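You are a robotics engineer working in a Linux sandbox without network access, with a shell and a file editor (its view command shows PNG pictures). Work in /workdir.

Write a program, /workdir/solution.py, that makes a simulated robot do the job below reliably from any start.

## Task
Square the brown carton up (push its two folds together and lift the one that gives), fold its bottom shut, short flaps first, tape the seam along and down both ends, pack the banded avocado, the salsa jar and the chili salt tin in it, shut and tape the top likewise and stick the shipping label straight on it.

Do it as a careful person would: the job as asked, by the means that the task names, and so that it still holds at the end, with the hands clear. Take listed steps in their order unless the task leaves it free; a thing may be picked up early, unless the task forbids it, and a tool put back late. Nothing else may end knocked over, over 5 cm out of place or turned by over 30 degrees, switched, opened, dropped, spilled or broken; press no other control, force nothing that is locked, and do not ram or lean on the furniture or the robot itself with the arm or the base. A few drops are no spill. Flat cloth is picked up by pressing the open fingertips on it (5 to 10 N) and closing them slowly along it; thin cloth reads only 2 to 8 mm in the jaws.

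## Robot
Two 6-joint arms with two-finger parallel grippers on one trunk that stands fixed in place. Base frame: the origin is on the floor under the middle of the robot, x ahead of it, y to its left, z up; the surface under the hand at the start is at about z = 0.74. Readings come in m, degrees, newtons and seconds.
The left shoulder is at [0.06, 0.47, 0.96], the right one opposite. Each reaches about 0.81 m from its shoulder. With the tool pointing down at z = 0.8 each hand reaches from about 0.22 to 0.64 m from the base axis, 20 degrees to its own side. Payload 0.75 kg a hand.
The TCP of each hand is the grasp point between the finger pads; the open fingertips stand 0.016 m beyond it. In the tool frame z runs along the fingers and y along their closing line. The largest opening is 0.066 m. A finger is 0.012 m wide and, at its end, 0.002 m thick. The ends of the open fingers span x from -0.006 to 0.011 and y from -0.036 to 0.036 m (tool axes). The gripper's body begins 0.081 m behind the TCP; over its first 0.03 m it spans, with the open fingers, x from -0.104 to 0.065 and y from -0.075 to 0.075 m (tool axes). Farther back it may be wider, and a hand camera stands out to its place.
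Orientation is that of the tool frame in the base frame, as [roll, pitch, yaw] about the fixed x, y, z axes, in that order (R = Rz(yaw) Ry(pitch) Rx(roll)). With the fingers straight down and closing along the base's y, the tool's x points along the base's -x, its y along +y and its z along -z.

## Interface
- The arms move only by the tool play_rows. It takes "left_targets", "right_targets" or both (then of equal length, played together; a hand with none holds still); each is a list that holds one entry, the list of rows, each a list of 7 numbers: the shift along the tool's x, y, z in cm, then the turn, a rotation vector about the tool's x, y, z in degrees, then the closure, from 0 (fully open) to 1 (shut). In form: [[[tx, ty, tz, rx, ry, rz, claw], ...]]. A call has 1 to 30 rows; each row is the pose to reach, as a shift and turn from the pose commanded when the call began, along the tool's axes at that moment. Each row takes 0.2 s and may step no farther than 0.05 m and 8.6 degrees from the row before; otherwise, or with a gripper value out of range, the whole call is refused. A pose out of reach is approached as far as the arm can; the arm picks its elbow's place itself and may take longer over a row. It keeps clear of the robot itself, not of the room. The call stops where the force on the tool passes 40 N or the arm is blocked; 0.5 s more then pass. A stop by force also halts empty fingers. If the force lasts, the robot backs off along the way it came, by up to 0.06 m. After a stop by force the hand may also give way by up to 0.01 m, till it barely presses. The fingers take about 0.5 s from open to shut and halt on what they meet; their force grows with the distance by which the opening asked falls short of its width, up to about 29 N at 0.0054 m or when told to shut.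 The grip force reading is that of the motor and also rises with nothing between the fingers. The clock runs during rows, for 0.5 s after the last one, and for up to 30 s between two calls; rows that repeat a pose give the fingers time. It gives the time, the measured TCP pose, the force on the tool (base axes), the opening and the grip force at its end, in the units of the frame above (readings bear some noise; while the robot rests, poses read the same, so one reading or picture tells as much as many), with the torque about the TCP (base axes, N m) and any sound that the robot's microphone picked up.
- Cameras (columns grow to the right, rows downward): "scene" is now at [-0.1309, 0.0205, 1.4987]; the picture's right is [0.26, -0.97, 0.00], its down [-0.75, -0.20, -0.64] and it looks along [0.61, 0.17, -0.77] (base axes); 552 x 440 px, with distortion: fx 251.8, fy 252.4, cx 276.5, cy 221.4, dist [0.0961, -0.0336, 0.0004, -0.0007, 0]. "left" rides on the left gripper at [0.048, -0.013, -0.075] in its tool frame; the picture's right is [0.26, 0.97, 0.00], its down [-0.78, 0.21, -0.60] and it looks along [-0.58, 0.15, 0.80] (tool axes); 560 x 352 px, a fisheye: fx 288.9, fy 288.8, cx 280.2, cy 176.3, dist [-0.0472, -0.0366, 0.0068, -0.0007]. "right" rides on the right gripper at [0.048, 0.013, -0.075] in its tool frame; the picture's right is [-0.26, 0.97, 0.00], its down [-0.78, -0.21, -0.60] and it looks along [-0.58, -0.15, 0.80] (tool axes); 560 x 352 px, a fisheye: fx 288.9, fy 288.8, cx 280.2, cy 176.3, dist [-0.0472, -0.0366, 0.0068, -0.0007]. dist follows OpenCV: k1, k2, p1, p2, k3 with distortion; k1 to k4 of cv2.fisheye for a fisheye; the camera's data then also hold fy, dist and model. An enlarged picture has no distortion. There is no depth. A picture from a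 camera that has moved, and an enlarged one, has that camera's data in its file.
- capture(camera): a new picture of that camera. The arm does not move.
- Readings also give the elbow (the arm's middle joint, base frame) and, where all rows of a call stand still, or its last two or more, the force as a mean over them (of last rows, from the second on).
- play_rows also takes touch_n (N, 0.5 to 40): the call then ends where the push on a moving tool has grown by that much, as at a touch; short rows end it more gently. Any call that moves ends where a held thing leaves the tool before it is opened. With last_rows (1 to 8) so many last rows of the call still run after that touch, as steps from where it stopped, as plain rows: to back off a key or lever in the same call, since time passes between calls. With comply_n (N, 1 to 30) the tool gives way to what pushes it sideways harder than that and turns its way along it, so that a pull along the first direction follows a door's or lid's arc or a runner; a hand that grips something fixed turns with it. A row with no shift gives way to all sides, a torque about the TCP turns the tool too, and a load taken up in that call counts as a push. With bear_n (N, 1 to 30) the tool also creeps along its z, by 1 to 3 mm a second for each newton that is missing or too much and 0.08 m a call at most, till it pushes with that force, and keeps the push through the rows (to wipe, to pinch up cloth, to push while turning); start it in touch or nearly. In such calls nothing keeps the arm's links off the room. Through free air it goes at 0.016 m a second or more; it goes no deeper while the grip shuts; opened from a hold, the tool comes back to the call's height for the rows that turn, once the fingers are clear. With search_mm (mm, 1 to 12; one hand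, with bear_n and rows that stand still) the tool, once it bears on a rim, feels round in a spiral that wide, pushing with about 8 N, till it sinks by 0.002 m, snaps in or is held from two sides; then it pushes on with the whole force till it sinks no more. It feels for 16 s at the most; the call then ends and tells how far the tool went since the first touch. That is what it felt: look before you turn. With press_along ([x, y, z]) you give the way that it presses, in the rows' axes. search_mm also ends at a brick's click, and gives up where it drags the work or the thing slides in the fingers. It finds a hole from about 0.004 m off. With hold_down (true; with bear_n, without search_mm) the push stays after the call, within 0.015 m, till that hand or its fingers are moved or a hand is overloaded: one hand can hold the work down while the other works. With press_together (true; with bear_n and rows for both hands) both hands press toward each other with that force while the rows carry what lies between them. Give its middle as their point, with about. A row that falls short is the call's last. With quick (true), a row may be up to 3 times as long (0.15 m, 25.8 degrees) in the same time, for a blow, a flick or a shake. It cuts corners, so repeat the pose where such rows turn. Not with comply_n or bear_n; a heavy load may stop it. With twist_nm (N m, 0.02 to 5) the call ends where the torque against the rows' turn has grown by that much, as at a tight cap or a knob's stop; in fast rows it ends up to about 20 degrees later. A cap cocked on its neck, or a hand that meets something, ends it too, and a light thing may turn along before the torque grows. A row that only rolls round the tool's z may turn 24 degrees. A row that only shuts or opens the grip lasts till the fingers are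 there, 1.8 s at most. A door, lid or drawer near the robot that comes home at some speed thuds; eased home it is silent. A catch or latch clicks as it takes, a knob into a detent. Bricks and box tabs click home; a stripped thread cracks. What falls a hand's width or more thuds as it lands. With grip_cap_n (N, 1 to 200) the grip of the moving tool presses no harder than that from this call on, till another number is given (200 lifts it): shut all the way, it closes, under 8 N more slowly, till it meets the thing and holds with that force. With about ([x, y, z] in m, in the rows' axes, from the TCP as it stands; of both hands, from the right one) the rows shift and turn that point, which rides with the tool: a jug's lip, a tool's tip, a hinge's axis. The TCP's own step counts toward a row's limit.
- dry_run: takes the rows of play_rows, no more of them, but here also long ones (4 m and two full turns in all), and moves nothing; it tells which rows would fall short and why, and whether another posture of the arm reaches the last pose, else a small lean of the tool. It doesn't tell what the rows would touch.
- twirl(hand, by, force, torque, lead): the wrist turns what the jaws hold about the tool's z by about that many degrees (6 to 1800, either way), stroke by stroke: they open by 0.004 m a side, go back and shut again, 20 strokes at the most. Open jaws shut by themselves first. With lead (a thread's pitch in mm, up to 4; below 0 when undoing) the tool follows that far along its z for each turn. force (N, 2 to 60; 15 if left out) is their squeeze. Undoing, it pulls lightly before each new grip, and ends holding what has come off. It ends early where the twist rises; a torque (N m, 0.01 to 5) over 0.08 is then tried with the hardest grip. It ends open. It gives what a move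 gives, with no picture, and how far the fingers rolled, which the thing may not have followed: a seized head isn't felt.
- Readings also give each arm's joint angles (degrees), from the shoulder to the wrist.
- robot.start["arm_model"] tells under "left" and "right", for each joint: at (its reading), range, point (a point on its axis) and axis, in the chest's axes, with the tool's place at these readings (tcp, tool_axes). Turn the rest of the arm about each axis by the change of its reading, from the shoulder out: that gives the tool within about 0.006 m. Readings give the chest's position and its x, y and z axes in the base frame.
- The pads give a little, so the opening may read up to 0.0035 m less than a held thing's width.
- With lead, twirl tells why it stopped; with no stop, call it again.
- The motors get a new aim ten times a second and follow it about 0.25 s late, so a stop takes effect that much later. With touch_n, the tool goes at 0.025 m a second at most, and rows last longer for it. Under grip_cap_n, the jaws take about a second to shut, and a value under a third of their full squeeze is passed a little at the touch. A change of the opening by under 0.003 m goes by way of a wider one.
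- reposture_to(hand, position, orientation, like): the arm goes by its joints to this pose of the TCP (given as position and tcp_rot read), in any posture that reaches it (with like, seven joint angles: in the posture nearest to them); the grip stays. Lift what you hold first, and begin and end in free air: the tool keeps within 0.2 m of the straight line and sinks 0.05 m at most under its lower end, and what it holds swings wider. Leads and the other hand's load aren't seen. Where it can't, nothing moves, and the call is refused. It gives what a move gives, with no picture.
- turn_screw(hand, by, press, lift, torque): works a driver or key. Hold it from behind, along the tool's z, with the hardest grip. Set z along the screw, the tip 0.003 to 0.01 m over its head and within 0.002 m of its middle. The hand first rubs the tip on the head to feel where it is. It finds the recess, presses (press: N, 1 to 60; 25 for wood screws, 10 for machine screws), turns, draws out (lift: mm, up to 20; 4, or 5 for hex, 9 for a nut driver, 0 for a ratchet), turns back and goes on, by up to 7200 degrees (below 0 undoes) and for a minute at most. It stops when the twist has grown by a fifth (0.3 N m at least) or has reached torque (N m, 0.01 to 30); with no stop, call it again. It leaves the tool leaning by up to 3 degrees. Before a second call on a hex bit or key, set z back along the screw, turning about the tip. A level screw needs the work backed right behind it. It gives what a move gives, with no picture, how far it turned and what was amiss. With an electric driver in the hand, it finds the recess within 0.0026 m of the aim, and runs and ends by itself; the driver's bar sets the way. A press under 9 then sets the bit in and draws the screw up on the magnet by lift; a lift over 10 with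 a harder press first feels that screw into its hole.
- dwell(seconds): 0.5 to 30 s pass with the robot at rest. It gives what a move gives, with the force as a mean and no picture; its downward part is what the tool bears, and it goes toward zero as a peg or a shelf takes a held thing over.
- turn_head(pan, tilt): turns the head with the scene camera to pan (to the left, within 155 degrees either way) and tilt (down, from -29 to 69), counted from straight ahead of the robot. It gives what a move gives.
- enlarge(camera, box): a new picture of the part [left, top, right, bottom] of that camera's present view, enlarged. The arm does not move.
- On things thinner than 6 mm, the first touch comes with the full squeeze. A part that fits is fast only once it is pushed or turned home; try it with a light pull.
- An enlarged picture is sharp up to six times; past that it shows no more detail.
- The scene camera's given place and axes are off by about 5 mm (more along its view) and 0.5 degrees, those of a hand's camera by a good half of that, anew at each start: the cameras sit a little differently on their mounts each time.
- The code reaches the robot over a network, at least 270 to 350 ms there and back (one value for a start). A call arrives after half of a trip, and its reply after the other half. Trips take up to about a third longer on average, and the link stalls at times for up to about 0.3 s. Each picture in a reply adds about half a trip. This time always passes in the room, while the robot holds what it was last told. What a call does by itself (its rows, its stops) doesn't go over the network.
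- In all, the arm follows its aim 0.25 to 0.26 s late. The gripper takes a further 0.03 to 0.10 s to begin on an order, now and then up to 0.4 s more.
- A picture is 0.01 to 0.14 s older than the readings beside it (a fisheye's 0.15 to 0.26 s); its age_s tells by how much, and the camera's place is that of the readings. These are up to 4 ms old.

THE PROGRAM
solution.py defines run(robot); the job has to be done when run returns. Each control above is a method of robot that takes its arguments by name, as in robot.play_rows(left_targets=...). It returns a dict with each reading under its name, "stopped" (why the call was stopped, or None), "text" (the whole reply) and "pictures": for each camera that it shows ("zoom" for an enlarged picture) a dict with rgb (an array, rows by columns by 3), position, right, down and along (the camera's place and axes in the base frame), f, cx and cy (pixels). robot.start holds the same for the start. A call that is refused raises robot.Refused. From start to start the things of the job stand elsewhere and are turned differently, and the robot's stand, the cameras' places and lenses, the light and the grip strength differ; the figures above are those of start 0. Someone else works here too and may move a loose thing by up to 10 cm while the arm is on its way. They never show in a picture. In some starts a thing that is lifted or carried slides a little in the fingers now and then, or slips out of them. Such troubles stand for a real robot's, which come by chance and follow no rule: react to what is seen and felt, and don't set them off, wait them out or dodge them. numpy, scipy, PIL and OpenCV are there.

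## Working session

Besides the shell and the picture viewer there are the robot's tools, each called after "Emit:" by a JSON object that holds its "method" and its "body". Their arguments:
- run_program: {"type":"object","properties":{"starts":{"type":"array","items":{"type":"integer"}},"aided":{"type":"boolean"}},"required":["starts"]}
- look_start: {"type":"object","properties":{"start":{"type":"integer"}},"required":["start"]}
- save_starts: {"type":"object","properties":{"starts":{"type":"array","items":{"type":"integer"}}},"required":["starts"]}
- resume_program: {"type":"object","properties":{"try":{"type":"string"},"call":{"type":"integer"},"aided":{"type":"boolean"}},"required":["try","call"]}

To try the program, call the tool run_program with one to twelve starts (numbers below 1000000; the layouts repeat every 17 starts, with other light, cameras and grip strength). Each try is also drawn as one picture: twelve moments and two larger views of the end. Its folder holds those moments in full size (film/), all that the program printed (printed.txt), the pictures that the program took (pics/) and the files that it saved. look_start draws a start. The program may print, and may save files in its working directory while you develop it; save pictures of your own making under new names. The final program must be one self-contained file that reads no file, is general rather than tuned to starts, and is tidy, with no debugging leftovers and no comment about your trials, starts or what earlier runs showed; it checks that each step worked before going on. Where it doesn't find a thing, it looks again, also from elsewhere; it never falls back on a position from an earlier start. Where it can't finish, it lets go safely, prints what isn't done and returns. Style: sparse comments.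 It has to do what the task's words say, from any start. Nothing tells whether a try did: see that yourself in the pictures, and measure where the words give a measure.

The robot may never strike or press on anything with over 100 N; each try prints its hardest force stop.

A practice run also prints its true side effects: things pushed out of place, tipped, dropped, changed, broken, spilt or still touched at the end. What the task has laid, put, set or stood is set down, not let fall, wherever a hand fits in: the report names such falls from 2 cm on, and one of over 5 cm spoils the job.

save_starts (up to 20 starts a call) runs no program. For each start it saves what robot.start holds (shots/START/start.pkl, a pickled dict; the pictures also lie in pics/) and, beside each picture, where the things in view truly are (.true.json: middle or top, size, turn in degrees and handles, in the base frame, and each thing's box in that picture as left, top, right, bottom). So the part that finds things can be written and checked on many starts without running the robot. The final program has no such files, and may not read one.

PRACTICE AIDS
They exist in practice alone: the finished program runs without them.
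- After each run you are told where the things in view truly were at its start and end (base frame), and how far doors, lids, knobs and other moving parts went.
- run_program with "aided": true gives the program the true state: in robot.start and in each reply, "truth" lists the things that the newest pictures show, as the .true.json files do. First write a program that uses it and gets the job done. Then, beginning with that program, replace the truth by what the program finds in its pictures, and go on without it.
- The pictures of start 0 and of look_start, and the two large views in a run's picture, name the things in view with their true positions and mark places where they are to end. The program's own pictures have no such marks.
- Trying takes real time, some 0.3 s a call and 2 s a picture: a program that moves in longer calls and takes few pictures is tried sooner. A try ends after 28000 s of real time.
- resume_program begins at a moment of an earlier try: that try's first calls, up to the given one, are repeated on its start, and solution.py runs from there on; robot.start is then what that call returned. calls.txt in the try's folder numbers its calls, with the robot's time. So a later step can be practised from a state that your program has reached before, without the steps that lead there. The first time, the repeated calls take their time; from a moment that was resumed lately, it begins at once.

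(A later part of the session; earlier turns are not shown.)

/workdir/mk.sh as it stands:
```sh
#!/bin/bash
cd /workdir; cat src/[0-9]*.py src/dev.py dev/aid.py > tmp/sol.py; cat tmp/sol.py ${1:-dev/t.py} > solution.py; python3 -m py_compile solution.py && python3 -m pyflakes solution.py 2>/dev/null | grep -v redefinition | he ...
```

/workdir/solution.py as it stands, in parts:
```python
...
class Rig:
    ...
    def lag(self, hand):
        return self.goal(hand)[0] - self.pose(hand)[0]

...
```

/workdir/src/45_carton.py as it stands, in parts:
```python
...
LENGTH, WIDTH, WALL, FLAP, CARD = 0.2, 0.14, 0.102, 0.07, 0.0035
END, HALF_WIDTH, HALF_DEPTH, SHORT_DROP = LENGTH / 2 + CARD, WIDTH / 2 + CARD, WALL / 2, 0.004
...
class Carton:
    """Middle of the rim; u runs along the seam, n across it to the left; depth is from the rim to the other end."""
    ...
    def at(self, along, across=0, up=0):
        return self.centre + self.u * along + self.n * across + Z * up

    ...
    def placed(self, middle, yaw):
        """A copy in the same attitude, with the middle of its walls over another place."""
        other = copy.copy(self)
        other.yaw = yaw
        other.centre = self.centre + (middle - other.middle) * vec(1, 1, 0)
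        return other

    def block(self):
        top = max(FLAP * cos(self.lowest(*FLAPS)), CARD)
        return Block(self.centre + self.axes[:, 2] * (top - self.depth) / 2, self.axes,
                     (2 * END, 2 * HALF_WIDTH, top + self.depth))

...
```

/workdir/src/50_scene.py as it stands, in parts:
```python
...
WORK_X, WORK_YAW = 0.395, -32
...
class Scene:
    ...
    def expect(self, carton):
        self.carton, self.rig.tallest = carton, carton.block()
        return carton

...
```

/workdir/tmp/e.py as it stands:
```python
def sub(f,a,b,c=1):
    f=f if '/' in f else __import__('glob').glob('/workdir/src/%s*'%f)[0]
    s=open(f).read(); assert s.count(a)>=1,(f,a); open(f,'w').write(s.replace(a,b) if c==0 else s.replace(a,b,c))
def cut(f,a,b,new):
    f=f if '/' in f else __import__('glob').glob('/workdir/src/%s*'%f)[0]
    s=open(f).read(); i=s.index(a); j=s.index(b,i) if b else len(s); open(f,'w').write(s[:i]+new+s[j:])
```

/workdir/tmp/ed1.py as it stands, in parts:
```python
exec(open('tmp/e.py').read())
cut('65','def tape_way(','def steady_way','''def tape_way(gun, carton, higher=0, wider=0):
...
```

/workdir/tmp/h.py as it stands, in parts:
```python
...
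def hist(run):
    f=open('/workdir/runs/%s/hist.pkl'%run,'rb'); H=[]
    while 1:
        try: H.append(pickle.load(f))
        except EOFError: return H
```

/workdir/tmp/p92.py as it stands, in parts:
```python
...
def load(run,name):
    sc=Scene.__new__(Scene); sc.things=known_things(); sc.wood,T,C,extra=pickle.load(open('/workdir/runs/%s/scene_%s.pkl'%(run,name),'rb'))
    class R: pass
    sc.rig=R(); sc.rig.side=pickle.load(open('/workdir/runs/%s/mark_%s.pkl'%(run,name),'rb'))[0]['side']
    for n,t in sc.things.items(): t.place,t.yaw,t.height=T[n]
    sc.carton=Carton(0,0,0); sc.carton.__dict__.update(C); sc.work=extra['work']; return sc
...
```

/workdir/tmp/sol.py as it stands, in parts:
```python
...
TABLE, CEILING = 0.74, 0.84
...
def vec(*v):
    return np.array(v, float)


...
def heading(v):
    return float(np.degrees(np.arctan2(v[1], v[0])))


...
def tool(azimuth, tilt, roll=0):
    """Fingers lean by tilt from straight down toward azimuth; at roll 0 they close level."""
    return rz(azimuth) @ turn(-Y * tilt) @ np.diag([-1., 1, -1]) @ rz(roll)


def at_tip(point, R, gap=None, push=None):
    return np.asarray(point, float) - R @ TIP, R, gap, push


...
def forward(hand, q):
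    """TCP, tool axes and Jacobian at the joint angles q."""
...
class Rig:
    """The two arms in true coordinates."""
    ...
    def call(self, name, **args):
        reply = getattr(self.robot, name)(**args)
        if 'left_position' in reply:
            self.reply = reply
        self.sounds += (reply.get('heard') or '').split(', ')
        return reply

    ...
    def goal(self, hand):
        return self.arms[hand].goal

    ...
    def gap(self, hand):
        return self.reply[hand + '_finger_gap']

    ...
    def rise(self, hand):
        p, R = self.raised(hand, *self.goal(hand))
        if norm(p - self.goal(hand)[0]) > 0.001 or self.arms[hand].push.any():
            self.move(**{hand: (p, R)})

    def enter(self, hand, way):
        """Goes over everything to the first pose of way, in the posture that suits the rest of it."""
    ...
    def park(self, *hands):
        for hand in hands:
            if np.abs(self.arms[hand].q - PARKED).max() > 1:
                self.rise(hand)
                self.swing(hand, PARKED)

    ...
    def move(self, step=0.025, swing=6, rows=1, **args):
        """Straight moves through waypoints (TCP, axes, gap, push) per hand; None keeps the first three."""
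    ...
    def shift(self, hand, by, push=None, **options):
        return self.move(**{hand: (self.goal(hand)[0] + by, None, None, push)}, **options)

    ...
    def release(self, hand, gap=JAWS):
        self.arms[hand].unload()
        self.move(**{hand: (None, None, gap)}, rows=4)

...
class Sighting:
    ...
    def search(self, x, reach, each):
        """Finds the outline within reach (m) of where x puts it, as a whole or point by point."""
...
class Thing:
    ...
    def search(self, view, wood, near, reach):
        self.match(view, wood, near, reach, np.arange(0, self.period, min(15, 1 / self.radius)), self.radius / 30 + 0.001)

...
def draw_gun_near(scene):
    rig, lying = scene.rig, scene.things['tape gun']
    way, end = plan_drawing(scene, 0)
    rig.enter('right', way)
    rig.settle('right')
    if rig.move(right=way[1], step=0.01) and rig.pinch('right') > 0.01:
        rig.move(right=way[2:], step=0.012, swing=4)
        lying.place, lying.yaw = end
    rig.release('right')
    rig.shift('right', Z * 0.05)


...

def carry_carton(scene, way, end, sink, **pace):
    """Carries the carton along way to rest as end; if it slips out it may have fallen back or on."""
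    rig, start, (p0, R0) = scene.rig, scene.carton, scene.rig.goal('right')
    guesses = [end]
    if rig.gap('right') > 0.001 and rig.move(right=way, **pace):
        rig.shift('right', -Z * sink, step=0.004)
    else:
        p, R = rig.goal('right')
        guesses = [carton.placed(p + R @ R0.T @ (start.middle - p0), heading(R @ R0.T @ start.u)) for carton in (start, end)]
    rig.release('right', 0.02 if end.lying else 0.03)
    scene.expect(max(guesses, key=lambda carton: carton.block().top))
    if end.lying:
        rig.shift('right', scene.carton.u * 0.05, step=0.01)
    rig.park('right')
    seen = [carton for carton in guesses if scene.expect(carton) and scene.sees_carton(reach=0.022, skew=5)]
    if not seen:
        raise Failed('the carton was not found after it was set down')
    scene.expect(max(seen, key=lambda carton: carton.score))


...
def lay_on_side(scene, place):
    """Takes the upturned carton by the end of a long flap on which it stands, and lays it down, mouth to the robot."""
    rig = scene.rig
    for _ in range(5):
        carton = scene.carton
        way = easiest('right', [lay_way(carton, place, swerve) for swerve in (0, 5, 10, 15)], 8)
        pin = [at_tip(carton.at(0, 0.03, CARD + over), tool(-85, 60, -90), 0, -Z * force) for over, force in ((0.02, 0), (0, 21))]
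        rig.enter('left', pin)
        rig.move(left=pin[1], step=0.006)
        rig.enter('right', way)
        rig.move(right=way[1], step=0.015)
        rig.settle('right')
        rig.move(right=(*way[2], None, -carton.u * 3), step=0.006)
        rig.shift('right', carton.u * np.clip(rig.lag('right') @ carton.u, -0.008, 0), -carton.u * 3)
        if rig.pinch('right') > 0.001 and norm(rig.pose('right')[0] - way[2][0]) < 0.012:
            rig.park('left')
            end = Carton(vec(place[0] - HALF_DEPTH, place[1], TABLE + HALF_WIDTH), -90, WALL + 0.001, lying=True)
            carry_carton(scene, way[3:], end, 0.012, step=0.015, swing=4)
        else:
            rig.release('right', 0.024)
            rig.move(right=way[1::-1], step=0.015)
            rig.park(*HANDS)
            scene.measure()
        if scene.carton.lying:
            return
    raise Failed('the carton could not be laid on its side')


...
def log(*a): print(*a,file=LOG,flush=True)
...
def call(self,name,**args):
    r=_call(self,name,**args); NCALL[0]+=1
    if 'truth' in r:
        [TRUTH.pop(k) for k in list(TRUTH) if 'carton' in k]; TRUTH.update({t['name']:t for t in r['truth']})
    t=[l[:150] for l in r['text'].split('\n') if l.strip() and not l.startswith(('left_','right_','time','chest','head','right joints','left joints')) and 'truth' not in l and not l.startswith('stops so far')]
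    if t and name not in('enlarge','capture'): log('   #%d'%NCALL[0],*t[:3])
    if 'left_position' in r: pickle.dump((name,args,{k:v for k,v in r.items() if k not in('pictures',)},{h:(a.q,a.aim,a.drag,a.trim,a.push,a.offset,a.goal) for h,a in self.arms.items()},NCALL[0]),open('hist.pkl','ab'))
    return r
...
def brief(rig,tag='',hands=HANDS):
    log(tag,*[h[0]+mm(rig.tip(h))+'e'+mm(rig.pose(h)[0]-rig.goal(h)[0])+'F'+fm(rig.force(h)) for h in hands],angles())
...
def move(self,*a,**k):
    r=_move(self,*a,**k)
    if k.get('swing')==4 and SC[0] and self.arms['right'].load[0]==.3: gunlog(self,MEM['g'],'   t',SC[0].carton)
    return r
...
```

```bash
cd /workdir; for d in runs/08[3-8]_start* runs/090_*; do [ -f $d/log.txt ] || continue; awk -v d=$d '/MARK tape_bottom/{f=1} /MARK turn_over/{f=0} f&&/release r\(3|release r\(29/{r=$0; getline; print substr(d,6), substr(r,11,70), "|", substr($0,3,90)}' $d/log.txt; done | cut -c1-190; grep -c "np.clip(rig.lag('right') @ carton.u" runs/08[3-9]_start*/solution.py | awk -F'[_:]' '{print $1,$3}' | sort | uniq -c
```

```text
083_start76 r(301,-256,891)e(-1,2,5)F(-9,-1,16) C(399,-163,887) y-93 t179 w=89 rb= | carton (352,-159,814) y-92.2 s1.3 (5,1,-0,2) 0.62  | 0 rt=7 w=89 fb=90
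083_start78 r(302,-258,888)e(0,1,3)F(-4,-1,16) C(396,-163,888) y-93 t177 w=89 rb=9 | carton (361,-154,814) y-93.7 s1.9 (6,2,2,-1) 0.62  | 0 rt=7 w=89 fb=90
083_start79 r(301,-257,889)e(-1,1,3)F(-7,-1,13) C(396,-159,887) y-91 t178 w=90 rb= | carton (342,-157,814) y-87.4 s-1.7 (4,-2,2,3) 0.58  | 0 rt=6 w=90 fb=90
083_start81 r(303,-257,890)e(1,1,4)F(-6,-1,16) C(402,-165,886) y-93 t179 w=89 rb=9 | carton (344,-154,814) y-89.5 s1.6 (7,-1,2,2) 0.57  | 0 rt=8 w=89 fb=90
083_start82 r(303,-259,892)e(1,-0,7)F(-5,-2,18) C(399,-165,886) y-93 t179 w=89 rb= | carton (346,-165,814) y-89.9 s0.0 (3,-0,2,2) 0.59  | 0 rt=6 w=89 fb=90
083_start84 r(301,-256,892)e(-1,3,6)F(-8,-1,20) C(402,-168,887) y-93 t178 w=89 rb= | carton (362,-158,814) y-94.0 s0.2 (3,2,2,3) 0.63  | 0 rt=6 w=89 fb=90
083_start85 r(299,-256,891)e(-2,2,6)F(-6,-2,18) C(399,-163,887) y-92 t177 w=89 rb= | carton (365,-156,814) y-94.3 s-0.6 (3,2,1,2) 0.60  | 0 rt=7 w=89 fb=90
083_start86 r(300,-288,891)e(-2,1,6)F(-5,-0,18) C(396,-203,887) y-93 t178 w=89 rb= | carton (357,-197,814) y-93.0 s2.1 (7,2,1,1) 0.58  | 0 rt=9 w=89 fb=90 kb=90
083_start87 r(306,-261,888)e(4,-2,3)F(-3,0,2) C(341,-201,861) y-38 t90 fb=90 rb=90 | carton (375,-129,814) y-91.4 s1.1 (3,-4,2,-4) 0.33 err(40,15) y-53.6 |  fb=90 rb=90 w=89 l
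083_start87 r(295,-472,1070)e(-0,-2,8)F(0,-0,0) C(341,-201,861) y-38 t90 fb=90 rb= | release r(295,-472,1070)e(-0,-2,8)F(0,-0,0) C(341,-201,861) y-38 t90 fb=90 rb=90 w=89 lb=9
083_start88 r(301,-257,892)e(-1,2,6)F(-9,-1,17) C(399,-167,887) y-92 t178 w=89 rb= | carton (357,-168,814) y-93.0 s0.9 (5,0,0,3) 0.59  | 0 rt=6 w=89 fb=90
083_start89 r(301,-257,889)e(-1,2,4)F(-3,-1,11) C(407,-166,886) y-92 t179 w=90 rb= | carton (350,-172,814) y-87.9 s1.0 (6,2,3,-2) 0.56  | 0 rt=9 w=90 fb=90
083_start90 r(302,-258,892)e(-0,0,7)F(-3,-1,9) C(397,-158,887) y-90 t178 w=89 rb=9 | carton (335,-165,814) y-83.4 s-0.6 (2,1,1,-0) 0.57  | 0 rt=5 w=89 fb=90
084_start100 r(302,-259,891)e(1,-1,6)F(-4,-3,16) C(396,-168,886) y-92 t179 w=89 rb= | carton (346,-174,814) y-89.3 s2.0 (3,-0,1,2) 0.62  | 0 rt=5 w=89 fb=90
084_start101 r(299,-256,891)e(-2,3,6)F(-6,-2,16) C(399,-167,887) y-93 t178 w=89 rb= | carton (347,-169,814) y-87.0 s1.3 (5,2,-1,1) 0.58  | 0 rt=8 w=89 fb=90
084_start102 r(301,-256,891)e(-1,3,6)F(-7,0,17) C(398,-162,887) y-93 t178 w=89 rb=9 | carton (360,-158,814) y-94.3 s-0.2 (4,1,2,3) 0.57  | 0 rt=7 w=89 fb=90
084_start91 r(300,-258,890)e(-1,1,5)F(-6,-0,16) C(398,-166,887) y-93 t179 w=89 rb= | carton (353,-159,814) y-92.3 s1.5 (6,1,-1,1) 0.60  | 0 rt=8 w=89 fb=90
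084_start92 r(302,-258,891)e(-0,1,6)F(-2,-1,11) C(404,-169,886) y-93 t179 w=89 rb= | carton (356,-168,814) y-90.7 s1.6 (6,4,1,-4) 0.58  | 0 rt=9 w=89 fb=90
084_start93 r(301,-256,891)e(-1,3,5)F(-4,0,16) C(403,-165,886) y-93 t179 w=89 rb=9 | carton (355,-157,814) y-92.6 s1.8 (6,-1,2,4) 0.61  | 0 rt=7 w=89 fb=90
084_start94 r(302,-259,890)e(-0,0,5)F(-2,-1,10) C(396,-158,886) y-91 t180 w=90 rb= | carton (345,-154,814) y-90.1 s0.7 (3,1,1,1) 0.60  | 0 rt=3 w=90 fb=90
084_start95 r(301,-259,890)e(-1,-0,4)F(-6,-1,16) C(397,-169,886) y-92 t179 w=89 rb | carton (353,-161,814) y-90.6 s2.1 (4,3,2,-1) 0.59  | 0 rt=7 w=89 fb=90
084_start96 r(301,-258,892)e(-1,0,7)F(-7,-2,19) C(400,-163,886) y-92 t179 w=89 rb= | carton (354,-155,814) y-92.9 s0.2 (2,2,0,-2) 0.60  | 0 rt=6 w=89 fb=90
084_start97 r(302,-258,891)e(-0,1,6)F(-1,-1,11) C(395,-165,886) y-91 t180 w=89 rb= | carton (351,-157,814) y-91.4 s1.4 (5,3,2,0) 0.61  | 0 rt=7 w=89 fb=90
084_start98 r(300,-257,892)e(-2,1,7)F(-7,-1,18) C(404,-170,887) y-94 t178 w=90 rb= | carton (346,-161,814) y-87.5 s1.1 (7,1,-2,1) 0.57  | 0 rt=8 w=90 fb=90
084_start99 r(395,-252,767)e(4,-5,-1)F(0,-2,-3) C(322,-173,861) y-49 t90 kb=90 w=9 | carton (377,-130,912) y-48.2 s-4.4 (90,90,90,90) 0.50  |  rb=90 fb=90 w=90 kb=90 lb=90
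084_start99 r(381,-240,766)e(4,-3,-2)F(3,-1,-3) C(314,-154,861) y-58 t90 kb=90 w=8 | carton (376,-120,912) y-57.6 s-3.9 (90,90,90,90) 0.51  |  rb=90 w=89 fb=90 kb=90 lb=90
084_start99 r(293,-472,1066)e(-2,-2,4)F(0,-0,-4) C(314,-154,861) y-58 t90 rb=90 w= | release r(293,-472,1066)e(-2,-2,4)F(0,-0,-4) C(314,-154,861) y-58 t90 rb=90 w=89 fb=90 kb=
090_start105 r(299,-256,890)e(-2,3,5)F(-4,-0,15) C(406,-177,887) y-95 t178 w=89 rb= | carton (355,-202,814) y-88.3 s0.2 (6,2,1,-1) 0.56  | 0 rt=12 w=89 fb=90 kb=90
090_start126 r(300,-257,889)e(-2,2,4)F(2,0,6) C(405,-179,886) y-94 t179 w=89 rb=90  | carton (396,-226,814) y-101.1 s1.5 (6,1,0,1) 0.30  |  rt=16 w=89 kb=90
090_start126 r(293,-470,1069)e(-2,-0,7)F(3,0,1) C(498,-256,792) y-105 t90 rt=16 w=8 | release r(293,-470,1069)e(-2,-0,7)F(3,0,1) C(498,-256,792) y-105 t90 rt=16 w=89 kb=90
090_start88 r(300,-256,890)e(-2,3,5)F(-3,-1,15) C(407,-180,887) y-94 t177 w=89 rb= | carton (339,-209,814) y-102.0 s0.7 (3,0,1,-2) 0.37  |  rt=12 w=89 rb=90 fb=90 kb=90
090_start88 r(329,-216,902)e(-1,-1,7)F(-0,2,-4) C(512,-322,792) y-118 t90 w=89 rt= | carton (423,-276,814) y-118.2 s4.1 (3,6,4,-1) 0.35  |  rt=12 w=89 kb=90 fb=90
090_start88 r(290,-471,1066)e(-5,-1,3)F(4,1,2) C(512,-322,792) y-118 t90 rt=12 w=8 | release r(290,-471,1066)e(-5,-1,3)F(4,1,2) C(512,-322,792) y-118 t90 rt=12 w=89 kb=90 fb=9
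090_start89 r(299,-256,889)e(-2,3,4)F(-6,0,12) C(416,-180,887) y-98 t179 w=89 rb=9 | carton (359,-168,814) y-91.1 s1.9 (10,3,2,-3) 0.58  | 0 rt=12 w=89 fb=90
     12 runs/083 0
     12 runs/084 0
      2 runs/085 1
     12 runs/086 1
      8 runs/087 1
      1 runs/088 1
     12 runs/089 1
```

```bash
cd /workdir; cat tmp/tail.py tmp/pick.py; for s in 115 116 117 118 119 120 122 123 124 125 126; do echo -n "$s: "; ls runs/089_start$s/pics | grep png | tr '\n' ' ' | sed 's/.png//g; s/_zoom/z/g' | cut -c1-420; echo; done
```

```text
import sys,glob,os,subprocess
d,a,b=sys.argv[1],int(sys.argv[2]),int(sys.argv[3]); cols=sys.argv[4] if len(sys.argv)>4 else '6'; k=sys.argv[5] if len(sys.argv)>5 else '0.42'
F=sorted(glob.glob('/workdir/runs/%s/pics/*zoom.png'%d),key=lambda f:int(os.path.basename(f).split('_')[0]))
E=[l.split() for l in open('/workdir/runs/%s/calls.txt'%d) if l.strip().endswith('enlarge')][-len(F):]
import cv2,numpy as np
S=[(int(e[0]),f) for e,f in zip(E,F) if a<=int(e[0])<=b]; k=float(k); c=int(cols); ims=[]
for n,f in S:
    im=cv2.imread(f); s=k*min(552/im.shape[1],443/im.shape[0]); im=cv2.resize(im,None,fx=s,fy=s,interpolation=cv2.INTER_AREA)
    o=np.zeros((int(443*k)+1,int(552*k)+1,3),np.uint8); o[:im.shape[0],:im.shape[1]]=im; cv2.putText(o,str(n),(4,16),0,.55,(0,255,255),2); ims.append(o)
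while len(ims)%c: ims.append(ims[0]*0)
cv2.imwrite('/workdir/tmp/m.png',np.vstack([np.hstack(ims[i:i+c]) for i in range(0,len(ims),c)])); print(len(S))
import sys,glob,os,cv2,numpy as np
c=int(sys.argv[1]); k=float(sys.argv[2]); ims=[]
for a in sys.argv[3:]:
    d,ns=a.split(':'); d=d if '_' in d else '086_start'+d
    F=sorted(glob.glob('/workdir/runs/%s/pics/*zoom.png'%d),key=lambda f:int(os.path.basename(f).split('_')[0]))
    E=[int(l.split()[0]) for l in open('/workdir/runs/%s/calls.txt'%d) if l.strip().endswith('enlarge')][-len(F):]
    for n in ns.split(','):
        im=cv2.imread(F[E.index(int(n))]); s=k*min(552/im.shape[1],443/im.shape[0]); im=cv2.resize(im,None,fx=s,fy=s,interpolation=cv2.INTER_AREA); im=(255*(im/255)**.75).astype(np.uint8)
        o=np.zeros((int(443*k)+1,int(552*k)+1,3),np.uint8); o[:im.shape[0],:im.shape[1]]=im; cv2.putText(o,d[-3:]+':'+n,(4,16),0,.55,(0,255,255),2); ims.append(o)
while len(ims)%c: ims.append(ims[0]*0)
cv2.imwrite('/workdir/tmp/m.png',np.vstack([np.hstack(ims[i:i+c]) for i in range(0,len(ims),c)]))
115: 000_left 000_right 000_scene 005_scene 007z 010z 012z 014z 017z 019z 021z 024z 028z 030z 033z 035z 038z 040z 042z 045z 050z 051z 052z 053z 054z 055z 056z 057z 059z 060z 061z 062z 063z 064z 065z 066z 068z 069z 070z 072z 077z 078z 099z 100z 118z 119z 125z 126z 178z 191z 199z 207z 224z 239z 251z 262z 263z 264z 267z 268z 279z 313z 314z 337z 349z 350z 351z 354z 355z 372z 373z 376z 377z 385z 393z 394z 397z 398z 412z 413z 4

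116: 000_left 000_right 000_scene 005_scene 007z 010z 012z 015z 017z 019z 022z 025z 029z 031z 033z 036z 039z 041z 043z 046z 051z 052z 054z 055z 056z 057z 058z 059z 060z 061z 063z 064z 065z 066z 067z 068z 070z 071z 072z 074z 079z 080z 105z 106z 107z 109z 128z 129z 161z 162z 190z 191z 221z 222z 223z 224z 230z 231z 262z 263z 269z 270z 311z 323z 332z 339z 356z 370z 383z 392z 393z 394z 397z 398z 412z 447z 448z 467z 488z 500z 5

117: 000_left 000_right 000_scene 005_scene 007z 010z 012z 014z 017z 019z 022z 024z 028z 030z 033z 035z 038z 040z 042z 045z 050z 051z 052z 053z 054z 055z 056z 058z 059z 060z 061z 062z 063z 064z 066z 067z 068z 069z 070z 072z 076z 077z 098z 099z 116z 117z 123z 124z 166z 179z 188z 199z 216z 231z 245z 256z 257z 258z 261z 262z 273z 309z 310z 311z 315z 316z 330z 364z 365z 386z 411z 422z 423z 424z 427z 428z 439z 448z 449z 452z 4

118: 000_left 000_right 000_scene 005_scene 007z 010z 012z 014z 017z 019z 021z 024z 028z 030z 033z 035z 038z 040z 042z 045z 050z 051z 052z 053z 054z 055z 056z 057z 059z 060z 061z 062z 063z 064z 065z 067z 068z 069z 087z 088z 095z 096z 140z 154z 163z 171z 186z 198z 213z 226z 227z 228z 232z 233z 245z 280z 281z 300z 321z 333z 334z 335z 338z 339z 353z 354z 357z 358z 366z 373z 374z 377z 378z 393z 394z 397z 398z 407z 413z 414z 4

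119: 000_left 000_right 000_scene 005_scene 007z 010z 012z 014z 017z 019z 022z 024z 028z 030z 033z 035z 038z 040z 042z 045z 050z 051z 052z 053z 054z 055z 056z 058z 059z 060z 061z 062z 063z 064z 066z 067z 068z 069z 088z 089z 096z 097z 137z 150z 158z 167z 185z 200z 215z 228z 229z 230z 233z 234z 244z 281z 282z 300z 323z 334z 335z 336z 340z 341z 356z 357z 361z 362z 370z 376z 377z 381z 382z 399z 400z 404z 405z 414z 421z 422z 4

120: 000_left 000_right 000_scene 005_scene 007z 010z 012z 014z 017z 019z 021z 024z 028z 030z 033z 035z 038z 040z 042z 045z 050z 051z 052z 053z 054z 055z 056z 057z 059z 060z 061z 062z 063z 064z 065z 067z 068z 069z 070z 072z 077z 078z 103z 104z 122z 123z 129z 130z 171z 184z 192z 200z 217z 232z 246z 258z 259z 260z 263z 264z 276z 314z 315z 334z 355z 367z 368z 369z 372z 373z 381z 388z 389z 392z 393z 405z 411z 412z 415z 416z 4

122: 000_left 000_right 000_scene 005_scene 007z 010z 012z 014z 017z 019z 022z 024z 028z 030z 033z 036z 038z 040z 043z 046z 051z 052z 053z 054z 055z 056z 057z 059z 060z 061z 062z 063z 064z 065z 067z 068z 069z 070z 088z 089z 096z 097z 139z 153z 161z 169z 186z 202z 217z 230z 243z 244z 245z 248z 249z 260z 296z 297z 316z 339z 350z 351z 352z 356z 357z 371z 372z 376z 377z 387z 393z 394z 398z 399z 413z 414z 418z 419z 428z 434z 4

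123: 000_left 000_right 000_scene 005_scene 007z 010z 012z 014z 017z 019z 021z 024z 028z 030z 033z 035z 038z 040z 042z 045z 050z 051z 052z 053z 054z 055z 056z 057z 059z 060z 061z 062z 063z 064z 065z 067z 068z 069z 087z 088z 095z 096z 142z 155z 163z 175z 193z 207z 221z 232z 244z 246z 247z 250z 251z 262z 295z 296z 315z 337z 349z 350z 351z 354z 355z 373z 374z 377z 378z 385z 391z 392z 396z 397z 417z 418z 421z 422z 433z 442z 4

124: 000_left 000_right 000_scene 005_scene 007z 010z 012z 014z 017z 019z 021z 024z 028z 030z 033z 035z 038z 040z 042z 045z 050z 051z 052z 053z 054z 055z 056z 058z 059z 060z 061z 062z 063z 064z 066z 067z 068z 069z 070z 072z 076z 077z 098z 099z 100z 102z 119z 120z 150z 151z 152z 153z 170z 171z 177z 178z 227z 239z 250z 261z 275z 289z 304z 317z 318z 319z 322z 323z 334z 366z 367z 385z 409z 421z 422z 423z 426z 427z 438z 445z 4

125: 000_left 000_right 000_scene 005_scene 007z 010z 012z 014z 017z 019z 022z 024z 028z 030z 033z 035z 038z 040z 042z 045z 050z 051z 052z 053z 054z 055z 056z 057z 059z 060z 061z 062z 063z 064z 065z 067z 068z 069z 076z 077z 123z 136z 148z 156z 173z 188z 202z 215z 216z 217z 221z 222z 236z 274z 275z 293z 316z 328z 329z 330z 333z 334z 344z 351z 352z 355z 356z 368z 375z 376z 379z 380z 398z 399z 402z 403z 412z 417z 421z 429z 4

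126: 000_left 000_right 000_scene 005_scene 007z 010z 012z 014z 017z 019z 022z 024z 028z 030z 033z 035z 038z 040z 042z 045z 050z 051z 052z 053z 054z 055z 056z 057z 059z 060z 061z 062z 063z 064z 065z 067z 068z 069z 070z 072z 076z 077z 101z 102z 121z 122z 128z 129z 170z 183z 194z 202z 219z 232z 244z 257z 258z 259z 262z 263z 275z 310z 311z 330z 352z 364z 365z 366z 369z 370z 377z 385z 386z 389z 390z 408z 409z 412z 413z 420z 4
```

```bash
cd /workdir; cat > tmp/hl2.py <<'EOF'
import pickle,sys,glob,numpy as np,re
for d in sorted(glob.glob('runs/08[345]_start*')+glob.glob('runs/090*')):
    try: L=open(d+'/log.txt',errors='ignore').read()
    except: continue
    m=re.search(r'MARK tape_bottom call (\d+)',L); a=int(m.group(1)) if m else 0
    f=open(d+'/hist.pkl','rb'); H=[]
    while True:
        try: name,args,r,arms,n=pickle.load(f)
        except EOFError: break
        if a<=n<=a+70: H.append((n,r,arms))
    def C(r):
        c={t['name']:t for t in r.get('truth',[])}.get('brown carton'); return c and (*np.round(np.array(c['centre'])*1000).astype(int).tolist(),int(c['yaw']),c['tilt'])
    for i,(n,r,arms) in enumerate(H[:-2]):
        g=arms['right'][6][0]
        if 0.012<r['right_finger_gap']<0.022 and g[2]>0.87 and abs(g[0]-.314)<.01 and H[i-1][1]['right_finger_gap']<0.005:
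            print(d[5:],'held',C(H[i-1][1]),'rel',C(r),'g%.1f'%(1000*r['right_finger_gap']),'Fz%d'%r['right_contact_force'][2],'ret',C(H[i+1][1]),'g%.1f'%(1000*H[i+1][1]['right_finger_gap']),'up',C(H[i+2][1]))
EOF
python3 tmp/hl2.py
```

```text
083_start76 held (398, -168, 885, -91, 180) rel (399, -163, 887, -93, 179) g16.7 Fz16 ret (403, -167, 890, -92, 177) g20.2 up (403, -160, 885, -92, 180)
083_start78 held (397, -170, 885, -90, 180) rel (396, -163, 888, -93, 177) g16.7 Fz15 ret (406, -156, 885, -93, 180) g19.7 up (406, -156, 885, -93, 180)
083_start79 held (394, -164, 886, -90, 180) rel (396, -159, 887, -91, 178) g18.5 Fz13 ret (397, -155, 885, -87, 180) g20.4 up (397, -155, 885, -87, 180)
083_start81 held (400, -170, 885, -91, 180) rel (402, -165, 886, -93, 179) g17.0 Fz15 ret (400, -163, 885, -90, 180) g19.9 up (399, -154, 885, -90, 180)
083_start82 held (397, -167, 885, -91, 180) rel (399, -165, 886, -93, 179) g17.0 Fz18 ret (396, -199, 905, -90, 167) g19.7 up (396, -162, 885, -90, 180)
083_start84 held (401, -173, 885, -91, 180) rel (402, -168, 887, -93, 178) g16.8 Fz20 ret (405, -223, 911, -94, 160) g19.2 up (409, -163, 885, -94, 180)
083_start85 held (398, -169, 886, -90, 180) rel (399, -163, 887, -92, 177) g16.0 Fz18 ret (404, -221, 912, -93, 159) g19.2 up (410, -161, 885, -94, 180)
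083_start86 held (393, -210, 885, -91, 180) rel (396, -203, 887, -93, 178) g16.6 Fz18 ret (397, -258, 911, -94, 160) g18.9 up (401, -203, 885, -93, 180)
083_start87 held (341, -201, 861, -38, 90) rel (341, -201, 861, -38, 90) g20.0 Fz2 ret (341, -201, 861, -38, 90) g20.0 up (341, -201, 861, -38, 90)
083_start88 held (399, -172, 885, -91, 180) rel (399, -167, 887, -92, 178) g16.8 Fz17 ret (404, -199, 902, -93, 169) g20.4 up (406, -172, 885, -93, 180)
083_start89 held (402, -174, 886, -90, 180) rel (407, -166, 886, -92, 179) g17.3 Fz11 ret (404, -170, 885, -88, 180) g19.8 up (404, -170, 885, -88, 180)
083_start90 held (395, -163, 886, -90, 180) rel (397, -158, 887, -90, 178) g18.3 Fz9 ret (384, -159, 885, -83, 180) g19.9 up (384, -159, 885, -83, 180)
084_start100 held (396, -169, 885, -91, 180) rel (396, -168, 886, -92, 179) g16.4 Fz15 ret (397, -216, 909, -90, 162) g19.5 up (397, -173, 885, -90, 180)
084_start101 held (397, -173, 885, -91, 180) rel (399, -167, 887, -93, 178) g15.8 Fz16 ret (402, -223, 911, -93, 160) g18.9 up (394, -166, 885, -87, 180)
084_start102 held (396, -168, 885, -90, 180) rel (398, -162, 887, -93, 178) g17.3 Fz16 ret (404, -168, 890, -93, 177) g20.2 up (406, -161, 885, -94, 180)
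084_start91 held (396, -171, 885, -90, 180) rel (398, -166, 887, -93, 179) g17.3 Fz16 ret (400, -220, 911, -92, 161) g19.6 up (403, -162, 885, -92, 180)
084_start92 held (401, -175, 885, -90, 180) rel (404, -169, 886, -93, 179) g17.9 Fz10 ret (404, -206, 906, -91, 166) g20.0 up (405, -169, 885, -91, 180)
084_start93 held (400, -169, 885, -91, 180) rel (403, -165, 886, -93, 179) g16.6 Fz16 ret (405, -169, 888, -93, 179) g19.5 up (406, -158, 885, -93, 180)
084_start94 held (394, -162, 886, -90, 179) rel (396, -158, 886, -91, 180) g18.0 Fz9 ret (396, -152, 885, -90, 180) g20.2 up (396, -152, 885, -90, 180)
084_start95 held (394, -174, 885, -90, 180) rel (397, -169, 886, -92, 179) g17.5 Fz16 ret (399, -167, 885, -91, 180) g20.5 up (399, -164, 885, -92, 180)
084_start96 held (399, -166, 885, -91, 180) rel (400, -163, 886, -92, 179) g17.7 Fz18 ret (402, -199, 904, -92, 167) g20.1 up (405, -157, 885, -93, 180)
084_start97 held (394, -167, 885, -91, 180) rel (395, -165, 886, -91, 180) g17.0 Fz11 ret (394, -215, 910, -90, 162) g19.2 up (397, -158, 885, -91, 180)
084_start98 held (401, -173, 885, -91, 180) rel (404, -170, 887, -94, 178) g17.6 Fz17 ret (403, -217, 910, -90, 162) g19.9 up (400, -157, 885, -88, 180)
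090_start105 held (401, -182, 885, -91, 180) rel (406, -177, 887, -95, 178) g15.6 Fz15 ret (410, -227, 910, -94, 162) g18.1 up (402, -200, 885, -88, 180)
090_start126 held (397, -185, 886, -91, 180) rel (405, -179, 886, -94, 179) g16.8 Fz6 ret (405, -227, 910, -92, 162) g18.6 up (497, -255, 799, -104, 92)
090_start88 held (402, -186, 885, -91, 180) rel (407, -180, 887, -94, 177) g16.2 Fz15 ret (410, -227, 909, -93, 163) g18.3 up (413, -264, 793, -120, 91)
090_start89 held (402, -178, 886, -90, 180) rel (416, -180, 887, -98, 179) g17.9 Fz11 ret (411, -209, 904, -91, 167) g20.2 up (412, -169, 885, -91, 180)
```

```bash
cd /workdir; cat > dev/t4.py <<'EOF'
LIFT,GAP,BACK=0.013,0.02,0.05
def run(robot):
    f=open('/workdir/runs/090_start126/hist.pkl','rb')
    while True:
        name,args,r,arms,n=pickle.load(f)
        if n==311: break
    rig=Rig(robot)
    for h,a in rig.arms.items():
        a.q,a.aim,a.drag,a.trim,a.push,a.offset,a.goal=arms[h]; a.jaws=0
        a.command=forward(h,a.aim+a.drag-a.offset)[:2]
    def show(t): brief(rig,t+' g%.1f'%(1000*rig.gap('right')),['right'])
    rig.move(right=(rig.goal('right')[0]+Z*LIFT,None,GAP),rows=4); show('rel')
    for k in range(2):
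        rig.shift('right',-Y*BACK/2,step=0.01); show('back')
    rig.shift('right',-Y*0.015,step=0.01); show('more')
    rig.rise('right'); show('up')
    print(open('log.txt').read())
EOF
./mk.sh dev/t4.py
```

```text
(no output)
```

Emit:
{"method": "resume_program", "body": {"try": "090_start126", "call": 311, "aided": true}}

```text
start 126: the program ran to its end; ended at 721 s after 5 calls; force stops 1, the hardest at 47 N; side effects: gk carton right top is still touched; gk carton front top is still touched; picture: runs/091_start126/film.png
truly, at the start (base frame, m): banded avocado middle [0.385, 0.098, 0.772], turned 105.0 degrees; brown carton inside top [0.443, -0.178, 0.813], turned -89.0 degrees; salsa jar middle [0.331, 0.03, 0.778], turned 105.0 degrees; chili salt tin middle [0.308, 0.117, 0.761], turned 105.0 degrees; shipping label middle [0.552, 0.011, 0.815], turned -75.0 degrees; goods tray middle [0.352, 0.082, 0.746], turned 105.0 degrees; brown carton left bottom flap middle [0.405, -0.148, 0.748], turned to 0.0 degrees (shut 90.0, open 0.0); brown carton front bottom flap middle [0.401, -0.178, 0.742], turned to 0.0 degrees (shut 90.0, open 0.0); brown carton back bottom flap middle [0.403, -0.318, 0.751], turned to 0.0 degrees (shut 90.0, open 0.0); brown carton left wall middle [0.487, -0.147, 0.748], turned to 2.0 degrees (shut 90.0, open 0.0); brown carton back wall middle [0.489, -0.317, 0.751], turned to 178.0 degrees (shut 90.0, open 0.0); label feeder middle [0.577, 0.018, 0.777], turned -75.0 degrees; brown carton left top flap middle [0.57, -0.146, 0.748], turned to 0.0 degrees (shut 90.0, open 0.0); brown carton front top flap middle [0.574, -0.176, 0.742], turned to 0.0 degrees (shut 90.0, open 0.0); brown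 carton back top flap middle [0.575, -0.316, 0.751], turned to 0.0 degrees (shut 90.0, open 0.0)
truly, at the end (base frame, m): brown carton middle [0.399, -0.236, 0.897], turned -90.0 degrees; banded avocado middle [0.385, 0.098, 0.772], turned 105.0 degrees; brown carton inside top [0.424, -0.239, 0.817], turned -90.0 degrees; salsa jar middle [0.331, 0.03, 0.778], turned 105.0 degrees; chili salt tin middle [0.308, 0.117, 0.761], turned 105.0 degrees; shipping label middle [0.552, 0.011, 0.815], turned -75.0 degrees; brown carton right top flap middle [0.303, -0.33, 0.853], turned to 18.3 degrees (shut 90.0, open 0.0); brown carton front top flap middle [0.316, -0.236, 0.92], turned to -1.2 degrees (shut 90.0, open 0.0); brown carton right wall middle [0.381, -0.342, 0.832], turned to 89.2 degrees (shut 90.0, open 0.0); brown carton front bottom flap middle [0.439, -0.238, 0.85], turned to 90.1 degrees (shut 90.0, open 0.0); brown carton back top flap middle [0.279, -0.243, 0.782], turned to 1.3 degrees (shut 90.0, open 0.0); brown carton back wall middle [0.362, -0.244, 0.759], turned to 90.8 degrees (shut 90.0, open 0.0); brown carton back bottom flap middle [0.42, -0.243, 0.78], turned to 90.1 degrees (shut 90.0, open 0.0); brown carton left top flap middle [0.301, -0.138, 0.845], turned to 0.0 degrees (shut 90.0, open 0.0); brown carton left bottom flap middle [0.426, -0.174, 0.814], turned to 89.7 degrees (shut 90.0, open 0.0); brown carton left wall middle [0.38, -0.138, 0.824], turned to 89.2 degrees (shut 90.0, open 0.0)
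truly, parts that move: brown carton left bottom flap turns from 90 (shut) to 0 (open) degrees: 0 at the start, 0 to 114.9 on the way, 89.7 at the end; brown carton front bottom flap turns from 90 (shut) to 0 (open) degrees: 0 at the start, -1.5 to 90.3 on the way, 90.1 at the end; brown carton back bottom flap turns from 90 (shut) to 0 (open) degrees: 0 at the start, -13.6 to 90.4 on the way, 90.1 at the end; brown carton left wall turns from 90 (shut) to 0 (open) degrees: 2 at the start, 2 to 133.7 on the way, 89.2 at the end; brown carton back wall turns from 90 (shut) to 0 (open) degrees: 178 at the start, 46.3 to 178 on the way, 90.8 at the end; brown carton left top flap turns from 90 (shut) to 0 (open) degrees: 0 at the start, 0 to 0 on the way, 0 at the end; brown carton front top flap turns from 90 (shut) to 0 (open) degrees: 0 at the start, -1.7 to 7.1 on the way, -1.2 at the end; brown carton back top flap turns from 90 (shut) to 0 (open) degrees: 0 at the start, -9.4 to 4 on the way, 1.3 at the end
rel g20.0 r(302,-258,897)e(-0,1,-1)F(7,1,-7)  fb=90 w=89 kb=90 lb=90
back g20.0 r(301,-283,898)e(-1,1,0)F(8,1,-8)  fb=90 w=89 kb=90 lb=90
back g20.0 r(302,-308,899)e(0,1,1)F(-3,2,-4)  fb=90 w=89 kb=90 lb=90
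more g20.0 r(302,-322,898)e(0,2,-0)F(-6,1,3)  fb=90 w=89 kb=90 lb=90
up g20.0 r(301,-323,933)e(-1,1,2)F(7,0,-6)  fb=90 w=89 kb=90 lb=90
```

```bash
cd /workdir; grep -n "def expect" -A12 src/50_scene.py; grep -n "class Carton" -A52 src/45_carton.py | grep -v "^\S*$" | head -80; cat > tmp/ed2.py <<'EOF'
exec(open('tmp/e.py').read())
cut('70','def carry_carton(','    seen = [carton','''def pin_carton(rig, point):
    over, pressing = (at_tip(point + Z * up, tool(-85, 60, -90), 0, -Z * force) for up, force in ((0.02, 0), (0, 21)))
    rig.enter('left', [over, pressing])
    rig.move(left=pressing, step=0.006)


def carry_carton(scene, way, end, sink, **pace):
    """Carries the carton along way to rest as end; if it slips out it may have fallen back or on."""
    rig, start, (p0, R0) = scene.rig, scene.carton, scene.rig.goal('right')
    held = rig.gap('right') > 0.001 and rig.move(right=way, **pace) and rig.gap('right') > 0.001
    p, R = rig.goal('right')
    guesses = [end] if held else [start] + [carton.placed(p + R @ R0.T @ (start.middle - p0), heading(R @ R0.T @ start.u))
                                            for carton in (start, end)]
    scene.expect(max(guesses, key=lambda carton: carton.block().top))
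    if held:
        rig.shift('right', -Z * sink, step=0.004)
    if held and end.lying:
        # A finger is wedged between two flaps and would take the light carton along.
        pin_carton(rig, end.middle - end.u * 0.05 + Z * HALF_WIDTH)
        rig.move(right=(rig.goal('right')[0] + Z * 0.009, None, 0.02), rows=4)
    rig.release('right', 0.02 if end.lying else 0.03)
    if end.lying:
        rig.shift('right', scene.carton.u * 0.06, step=0.01)
    rig.park('right', 'left')
''')
cut('70',"        pin = [at_tip","        rig.enter('right', way)","        pin_carton(rig, carton.at(0, 0.03, CARD))\n")
EOF
python3 tmp/ed2.py; cat > dev/t4.py <<'EOF'
def run(robot):
    f=open('/workdir/runs/090_start126/hist.pkl','rb')
    while True:
        name,args,r,arms,n=pickle.load(f)
        if n==311: break
    rig=Rig(robot)
    for h,a in rig.arms.items():
        a.q,a.aim,a.drag,a.trim,a.push,a.offset,a.goal=arms[h]; a.jaws=0
        a.command=forward(h,a.aim+a.drag-a.offset)[:2]
    def show(t):
        r=rig.call('capture',camera='scene'); brief(rig,t+' g%.1f'%(1000*rig.gap('right')))
    end = Carton(vec(WORK_X - HALF_DEPTH, -0.18, TABLE + HALF_WIDTH), -90, WALL + 0.001, lying=True)
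    rig.tallest=end.block(); log(end.middle,end.u)
    pin_carton(rig, end.middle - end.u * 0.05 + Z * HALF_WIDTH); show('pin')
    rig.move(right=(rig.goal('right')[0] + Z * 0.009, None, 0.02), rows=4); rig.release('right',0.02); show('rel')
    for k in range(2):
        rig.shift('right',-Y*0.03,step=0.01); show('back')
    rig.park('right'); show('parkr'); rig.park('left'); show('parkl')
    print(open('log.txt').read())
EOF
./mk.sh dev/t4.py
```

```text
71:    def expect(self, carton):
72-        self.carton, self.rig.tallest = carton, carton.block()
73-        return carton
74-
75-    def fitted(self, carton, reach, skew, *guesses):
76-        """The carton as it fits a new picture best, with its flaps as expected or as in one of the guesses."""
77-        view, fits = self.eye.look(carton.block().centre, 0.14 + 2 * reach), []
78-        for guess in ({}, *guesses):
79-            fits.append(copy.copy(carton))
80-            fits[-1].flaps = {**carton.flaps, **guess}
81-            fits[-1].fit(view, reach, skew)
82-        return max(fits, key=lambda fit: fit.score + 0.015 * (fit is fits[0]))
83-
35:class Carton:
36-    """Middle of the rim; u runs along the seam, n across it to the left; depth is from the rim to the other end."""
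38-    def __init__(self, centre, yaw, depth, lying=False):
39-        self.centre, self.yaw, self.depth, self.lying = centre, yaw, depth, lying
40-        self.skew, self.flaps, self.score = 0, dict.fromkeys(FLAPS, 0), 0
42-    @property
43-    def u(self):
44-        return rz(self.yaw)[:, 0]
46-    @property
47-    def n(self):
48-        return rz(self.yaw)[:, 1]
50-    def at(self, along, across=0, up=0):
51-        return self.centre + self.u * along + self.n * across + Z * up
53-    def hinge(self, name):
54-        """Middle of a flap's hinge and the level direction in which the flap folds."""
55-        if name in ('near', 'far'):
56-            side = 1 if name == 'far' else -1
57-            return self.at(side * LENGTH / 2, 0, -SHORT_DROP), rz(self.skew) @ self.u * -side
58-        side = 1 if name == 'left' else -1
59-        return self.centre + rz(self.skew) @ self.n * side * WIDTH / 2, self.n * -side
61-    def on_flap(self, name, angle, radius, off=0):
62-        """A point over the outer face of a flap that is folded in by angle, and that face's normal."""
63-        hinge, inward = self.hinge(name)
64-        normal = Z * sin(angle) - inward * cos(angle)
65-        return hinge + (inward * sin(angle) + Z * cos(angle)) * radius + normal * (CARD + off), normal
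67-    def lowest(self, *names):
68-        return min(self.flaps[name] for name in names)
70-    @property
71-    def axes(self):
72-        return rz(self.yaw) @ turn(X * 90 * self.lying)
74-    @property
75-    def middle(self):
76-        return self.centre - self.axes[:, 2] * HALF_DEPTH
78-    def placed(self, middle, yaw):
79-        """A copy in the same attitude, with the middle of its walls over another place."""
80-        other = copy.copy(self)
81-        other.yaw = yaw
82-        other.centre = self.centre + (middle - other.middle) * vec(1, 1, 0)
83-        return other
85-    def block(self):
86-        top = max(FLAP * cos(self.lowest(*FLAPS)), CARD)
87-        return Block(self.centre + self.axes[:, 2] * (top - self.depth) / 2, self.axes,
```

Emit:
{"method": "resume_program", "body": {"try": "090_start126", "call": 311, "aided": true}}

```text
start 126: the program ran to its end; ended at 746 s after 17 calls; force stops 0; side effects: none; picture: runs/092_start126/film.png
truly, at the start (base frame, m): banded avocado middle [0.385, 0.098, 0.772], turned 105.0 degrees; brown carton inside top [0.443, -0.178, 0.813], turned -89.0 degrees; salsa jar middle [0.331, 0.03, 0.778], turned 105.0 degrees; chili salt tin middle [0.308, 0.117, 0.761], turned 105.0 degrees; shipping label middle [0.552, 0.011, 0.815], turned -75.0 degrees; goods tray middle [0.352, 0.082, 0.746], turned 105.0 degrees; brown carton left bottom flap middle [0.405, -0.148, 0.748], turned to 0.0 degrees (shut 90.0, open 0.0); brown carton front bottom flap middle [0.401, -0.178, 0.742], turned to 0.0 degrees (shut 90.0, open 0.0); brown carton back bottom flap middle [0.403, -0.318, 0.751], turned to 0.0 degrees (shut 90.0, open 0.0); brown carton left wall middle [0.487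, -0.147, 0.748], turned to 2.0 degrees (shut 90.0, open 0.0); brown carton back wall middle [0.489, -0.317, 0.751], turned to 178.0 degrees (shut 90.0, open 0.0); label feeder middle [0.577, 0.018, 0.777], turned -75.0 degrees; brown carton left top flap middle [0.57, -0.146, 0.748], turned to 0.0 degrees (shut 90.0, open 0.0); brown carton front top flap middle [0.574, -0.176, 0.742], turned to 0.0 degrees (shut 90.0, open 0.0); brown carton back top flap middle [0.575, -0.316, 0.751], turned to 0.0 degrees (shut 90.0, open 0.0)
truly, at the end (base frame, m): brown carton middle [0.398, -0.186, 0.885], turned -90.0 degrees; banded avocado middle [0.385, 0.098, 0.772], turned 105.0 degrees; salsa jar middle [0.331, 0.03, 0.778], turned 105.0 degrees; chili salt tin middle [0.308, 0.117, 0.761], turned 105.0 degrees; shipping label middle [0.552, 0.011, 0.815], turned -75.0 degrees; brown carton right top flap middle [0.317, -0.276, 0.814], turned to 18.4 degrees (shut 90.0, open 0.0); brown carton right wall middle [0.397, -0.288, 0.814], turned to 89.4 degrees (shut 90.0, open 0.0); brown carton front top flap middle [0.312, -0.185, 0.886], turned to -1.3 degrees (shut 90.0, open 0.0); red tape gun middle [0.443, -0.645, 0.769], turned 5.0 degrees; brown carton front bottom flap middle [0.449, -0.186, 0.85], turned to 90.0 degrees (shut 90.0, open 0.0); linen caddy middle [0.537, 0.52, 0.764], turned -90.0 degrees; caddy knob middle [0.395, 0.737, 0.761], turned -90.0 degrees; brown carton back top flap middle [0.312, -0.186, 0.742], turned to 0.1 degrees (shut 90.0, open 0.0); brown carton back bottom flap middle [0.449, -0.187, 0.777], turned to 89.9 degrees (shut 90.0, open 0.0)
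truly, parts that move: brown carton left bottom flap turns from 90 (shut) to 0 (open) degrees: 0 at the start, 0 to 0 on the way, 0 at the end; brown carton front bottom flap turns from 90 (shut) to 0 (open) degrees: 0 at the start, 0 to 90.1 on the way, 90 at the end; brown carton back bottom flap turns from 90 (shut) to 0 (open) degrees: 0 at the start, 0 to 90.1 on the way, 89.9 at the end; brown carton left wall turns from 90 (shut) to 0 (open) degrees: 2 at the start, 2 to 89.4 on the way, 89.4 at the end; brown carton back wall turns from 90 (shut) to 0 (open) degrees: 178 at the start, 90.6 to 178 on the way, 90.6 at the end; brown carton left top flap turns from 90 (shut) to 0 (open) degrees: 0 at the start, 0 to 0 on the way, 0 at the end; brown carton front top flap turns from 90 (shut) to 0 (open) degrees: 0 at the start, -1.3 to 0.6 on the way, -1.3 at the end; brown carton back top flap turns from 90 (shut) to 0 (open) degrees: 0 at the start, -0.3 to 0.1 on the way, 0.1 at the end
[ 0.395  -0.18    0.8135] [ 0. -1.  0.]
pin g2.5 l(393,-128,884)e(-2,2,-3)F(-4,8,26) r(303,-258,884)e(1,0,-1)F(-3,-0,4) C(398,-185,885) y-91 t180 rt=35 w=89 fb=90 kb=90
  release r(302,-260,893)e(-0,-2,-1)F(4,-2,-9) C(398,-185,885) y-91 t180 rt=32 w=89 fb=90 kb=90
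rel g20.0 l(393,-128,884)e(-2,2,-3)F(-4,9,28) r(302,-260,893)e(-0,-2,-1)F(4,-2,-9) C(398,-185,885) y-91 t180 rt=32 w=89 fb=90 kb=90
back g19.8 l(393,-128,884)e(-2,2,-3)F(-4,8,27) r(301,-287,894)e(-2,1,0)F(8,1,-8) C(398,-185,885) y-90 t180 rt=18 w=89 fb=90 kb=90
back g19.8 l(393,-128,884)e(-2,2,-3)F(-4,7,27) r(303,-317,895)e(1,2,1)F(-7,2,4) C(398,-185,885) y-90 t180 w=89 rt=18 fb=90 kb=90
parkr g19.8 l(393,-129,884)e(-2,1,-3)F(-4,7,27) r(292,-470,1065)e(-3,-0,3)F(0,-0,-4) C(398,-186,885) y-90 t180 w=89 fb=90 kb=90 rt=18
parkl g19.8 l(295,468,1065)e(1,-2,2)F(5,0,2) r(293,-471,1068)e(-2,-0,5)F(2,0,-2) C(398,-186,885) y-90 t180 rt=18 w=89 fb=90 kb=90
```

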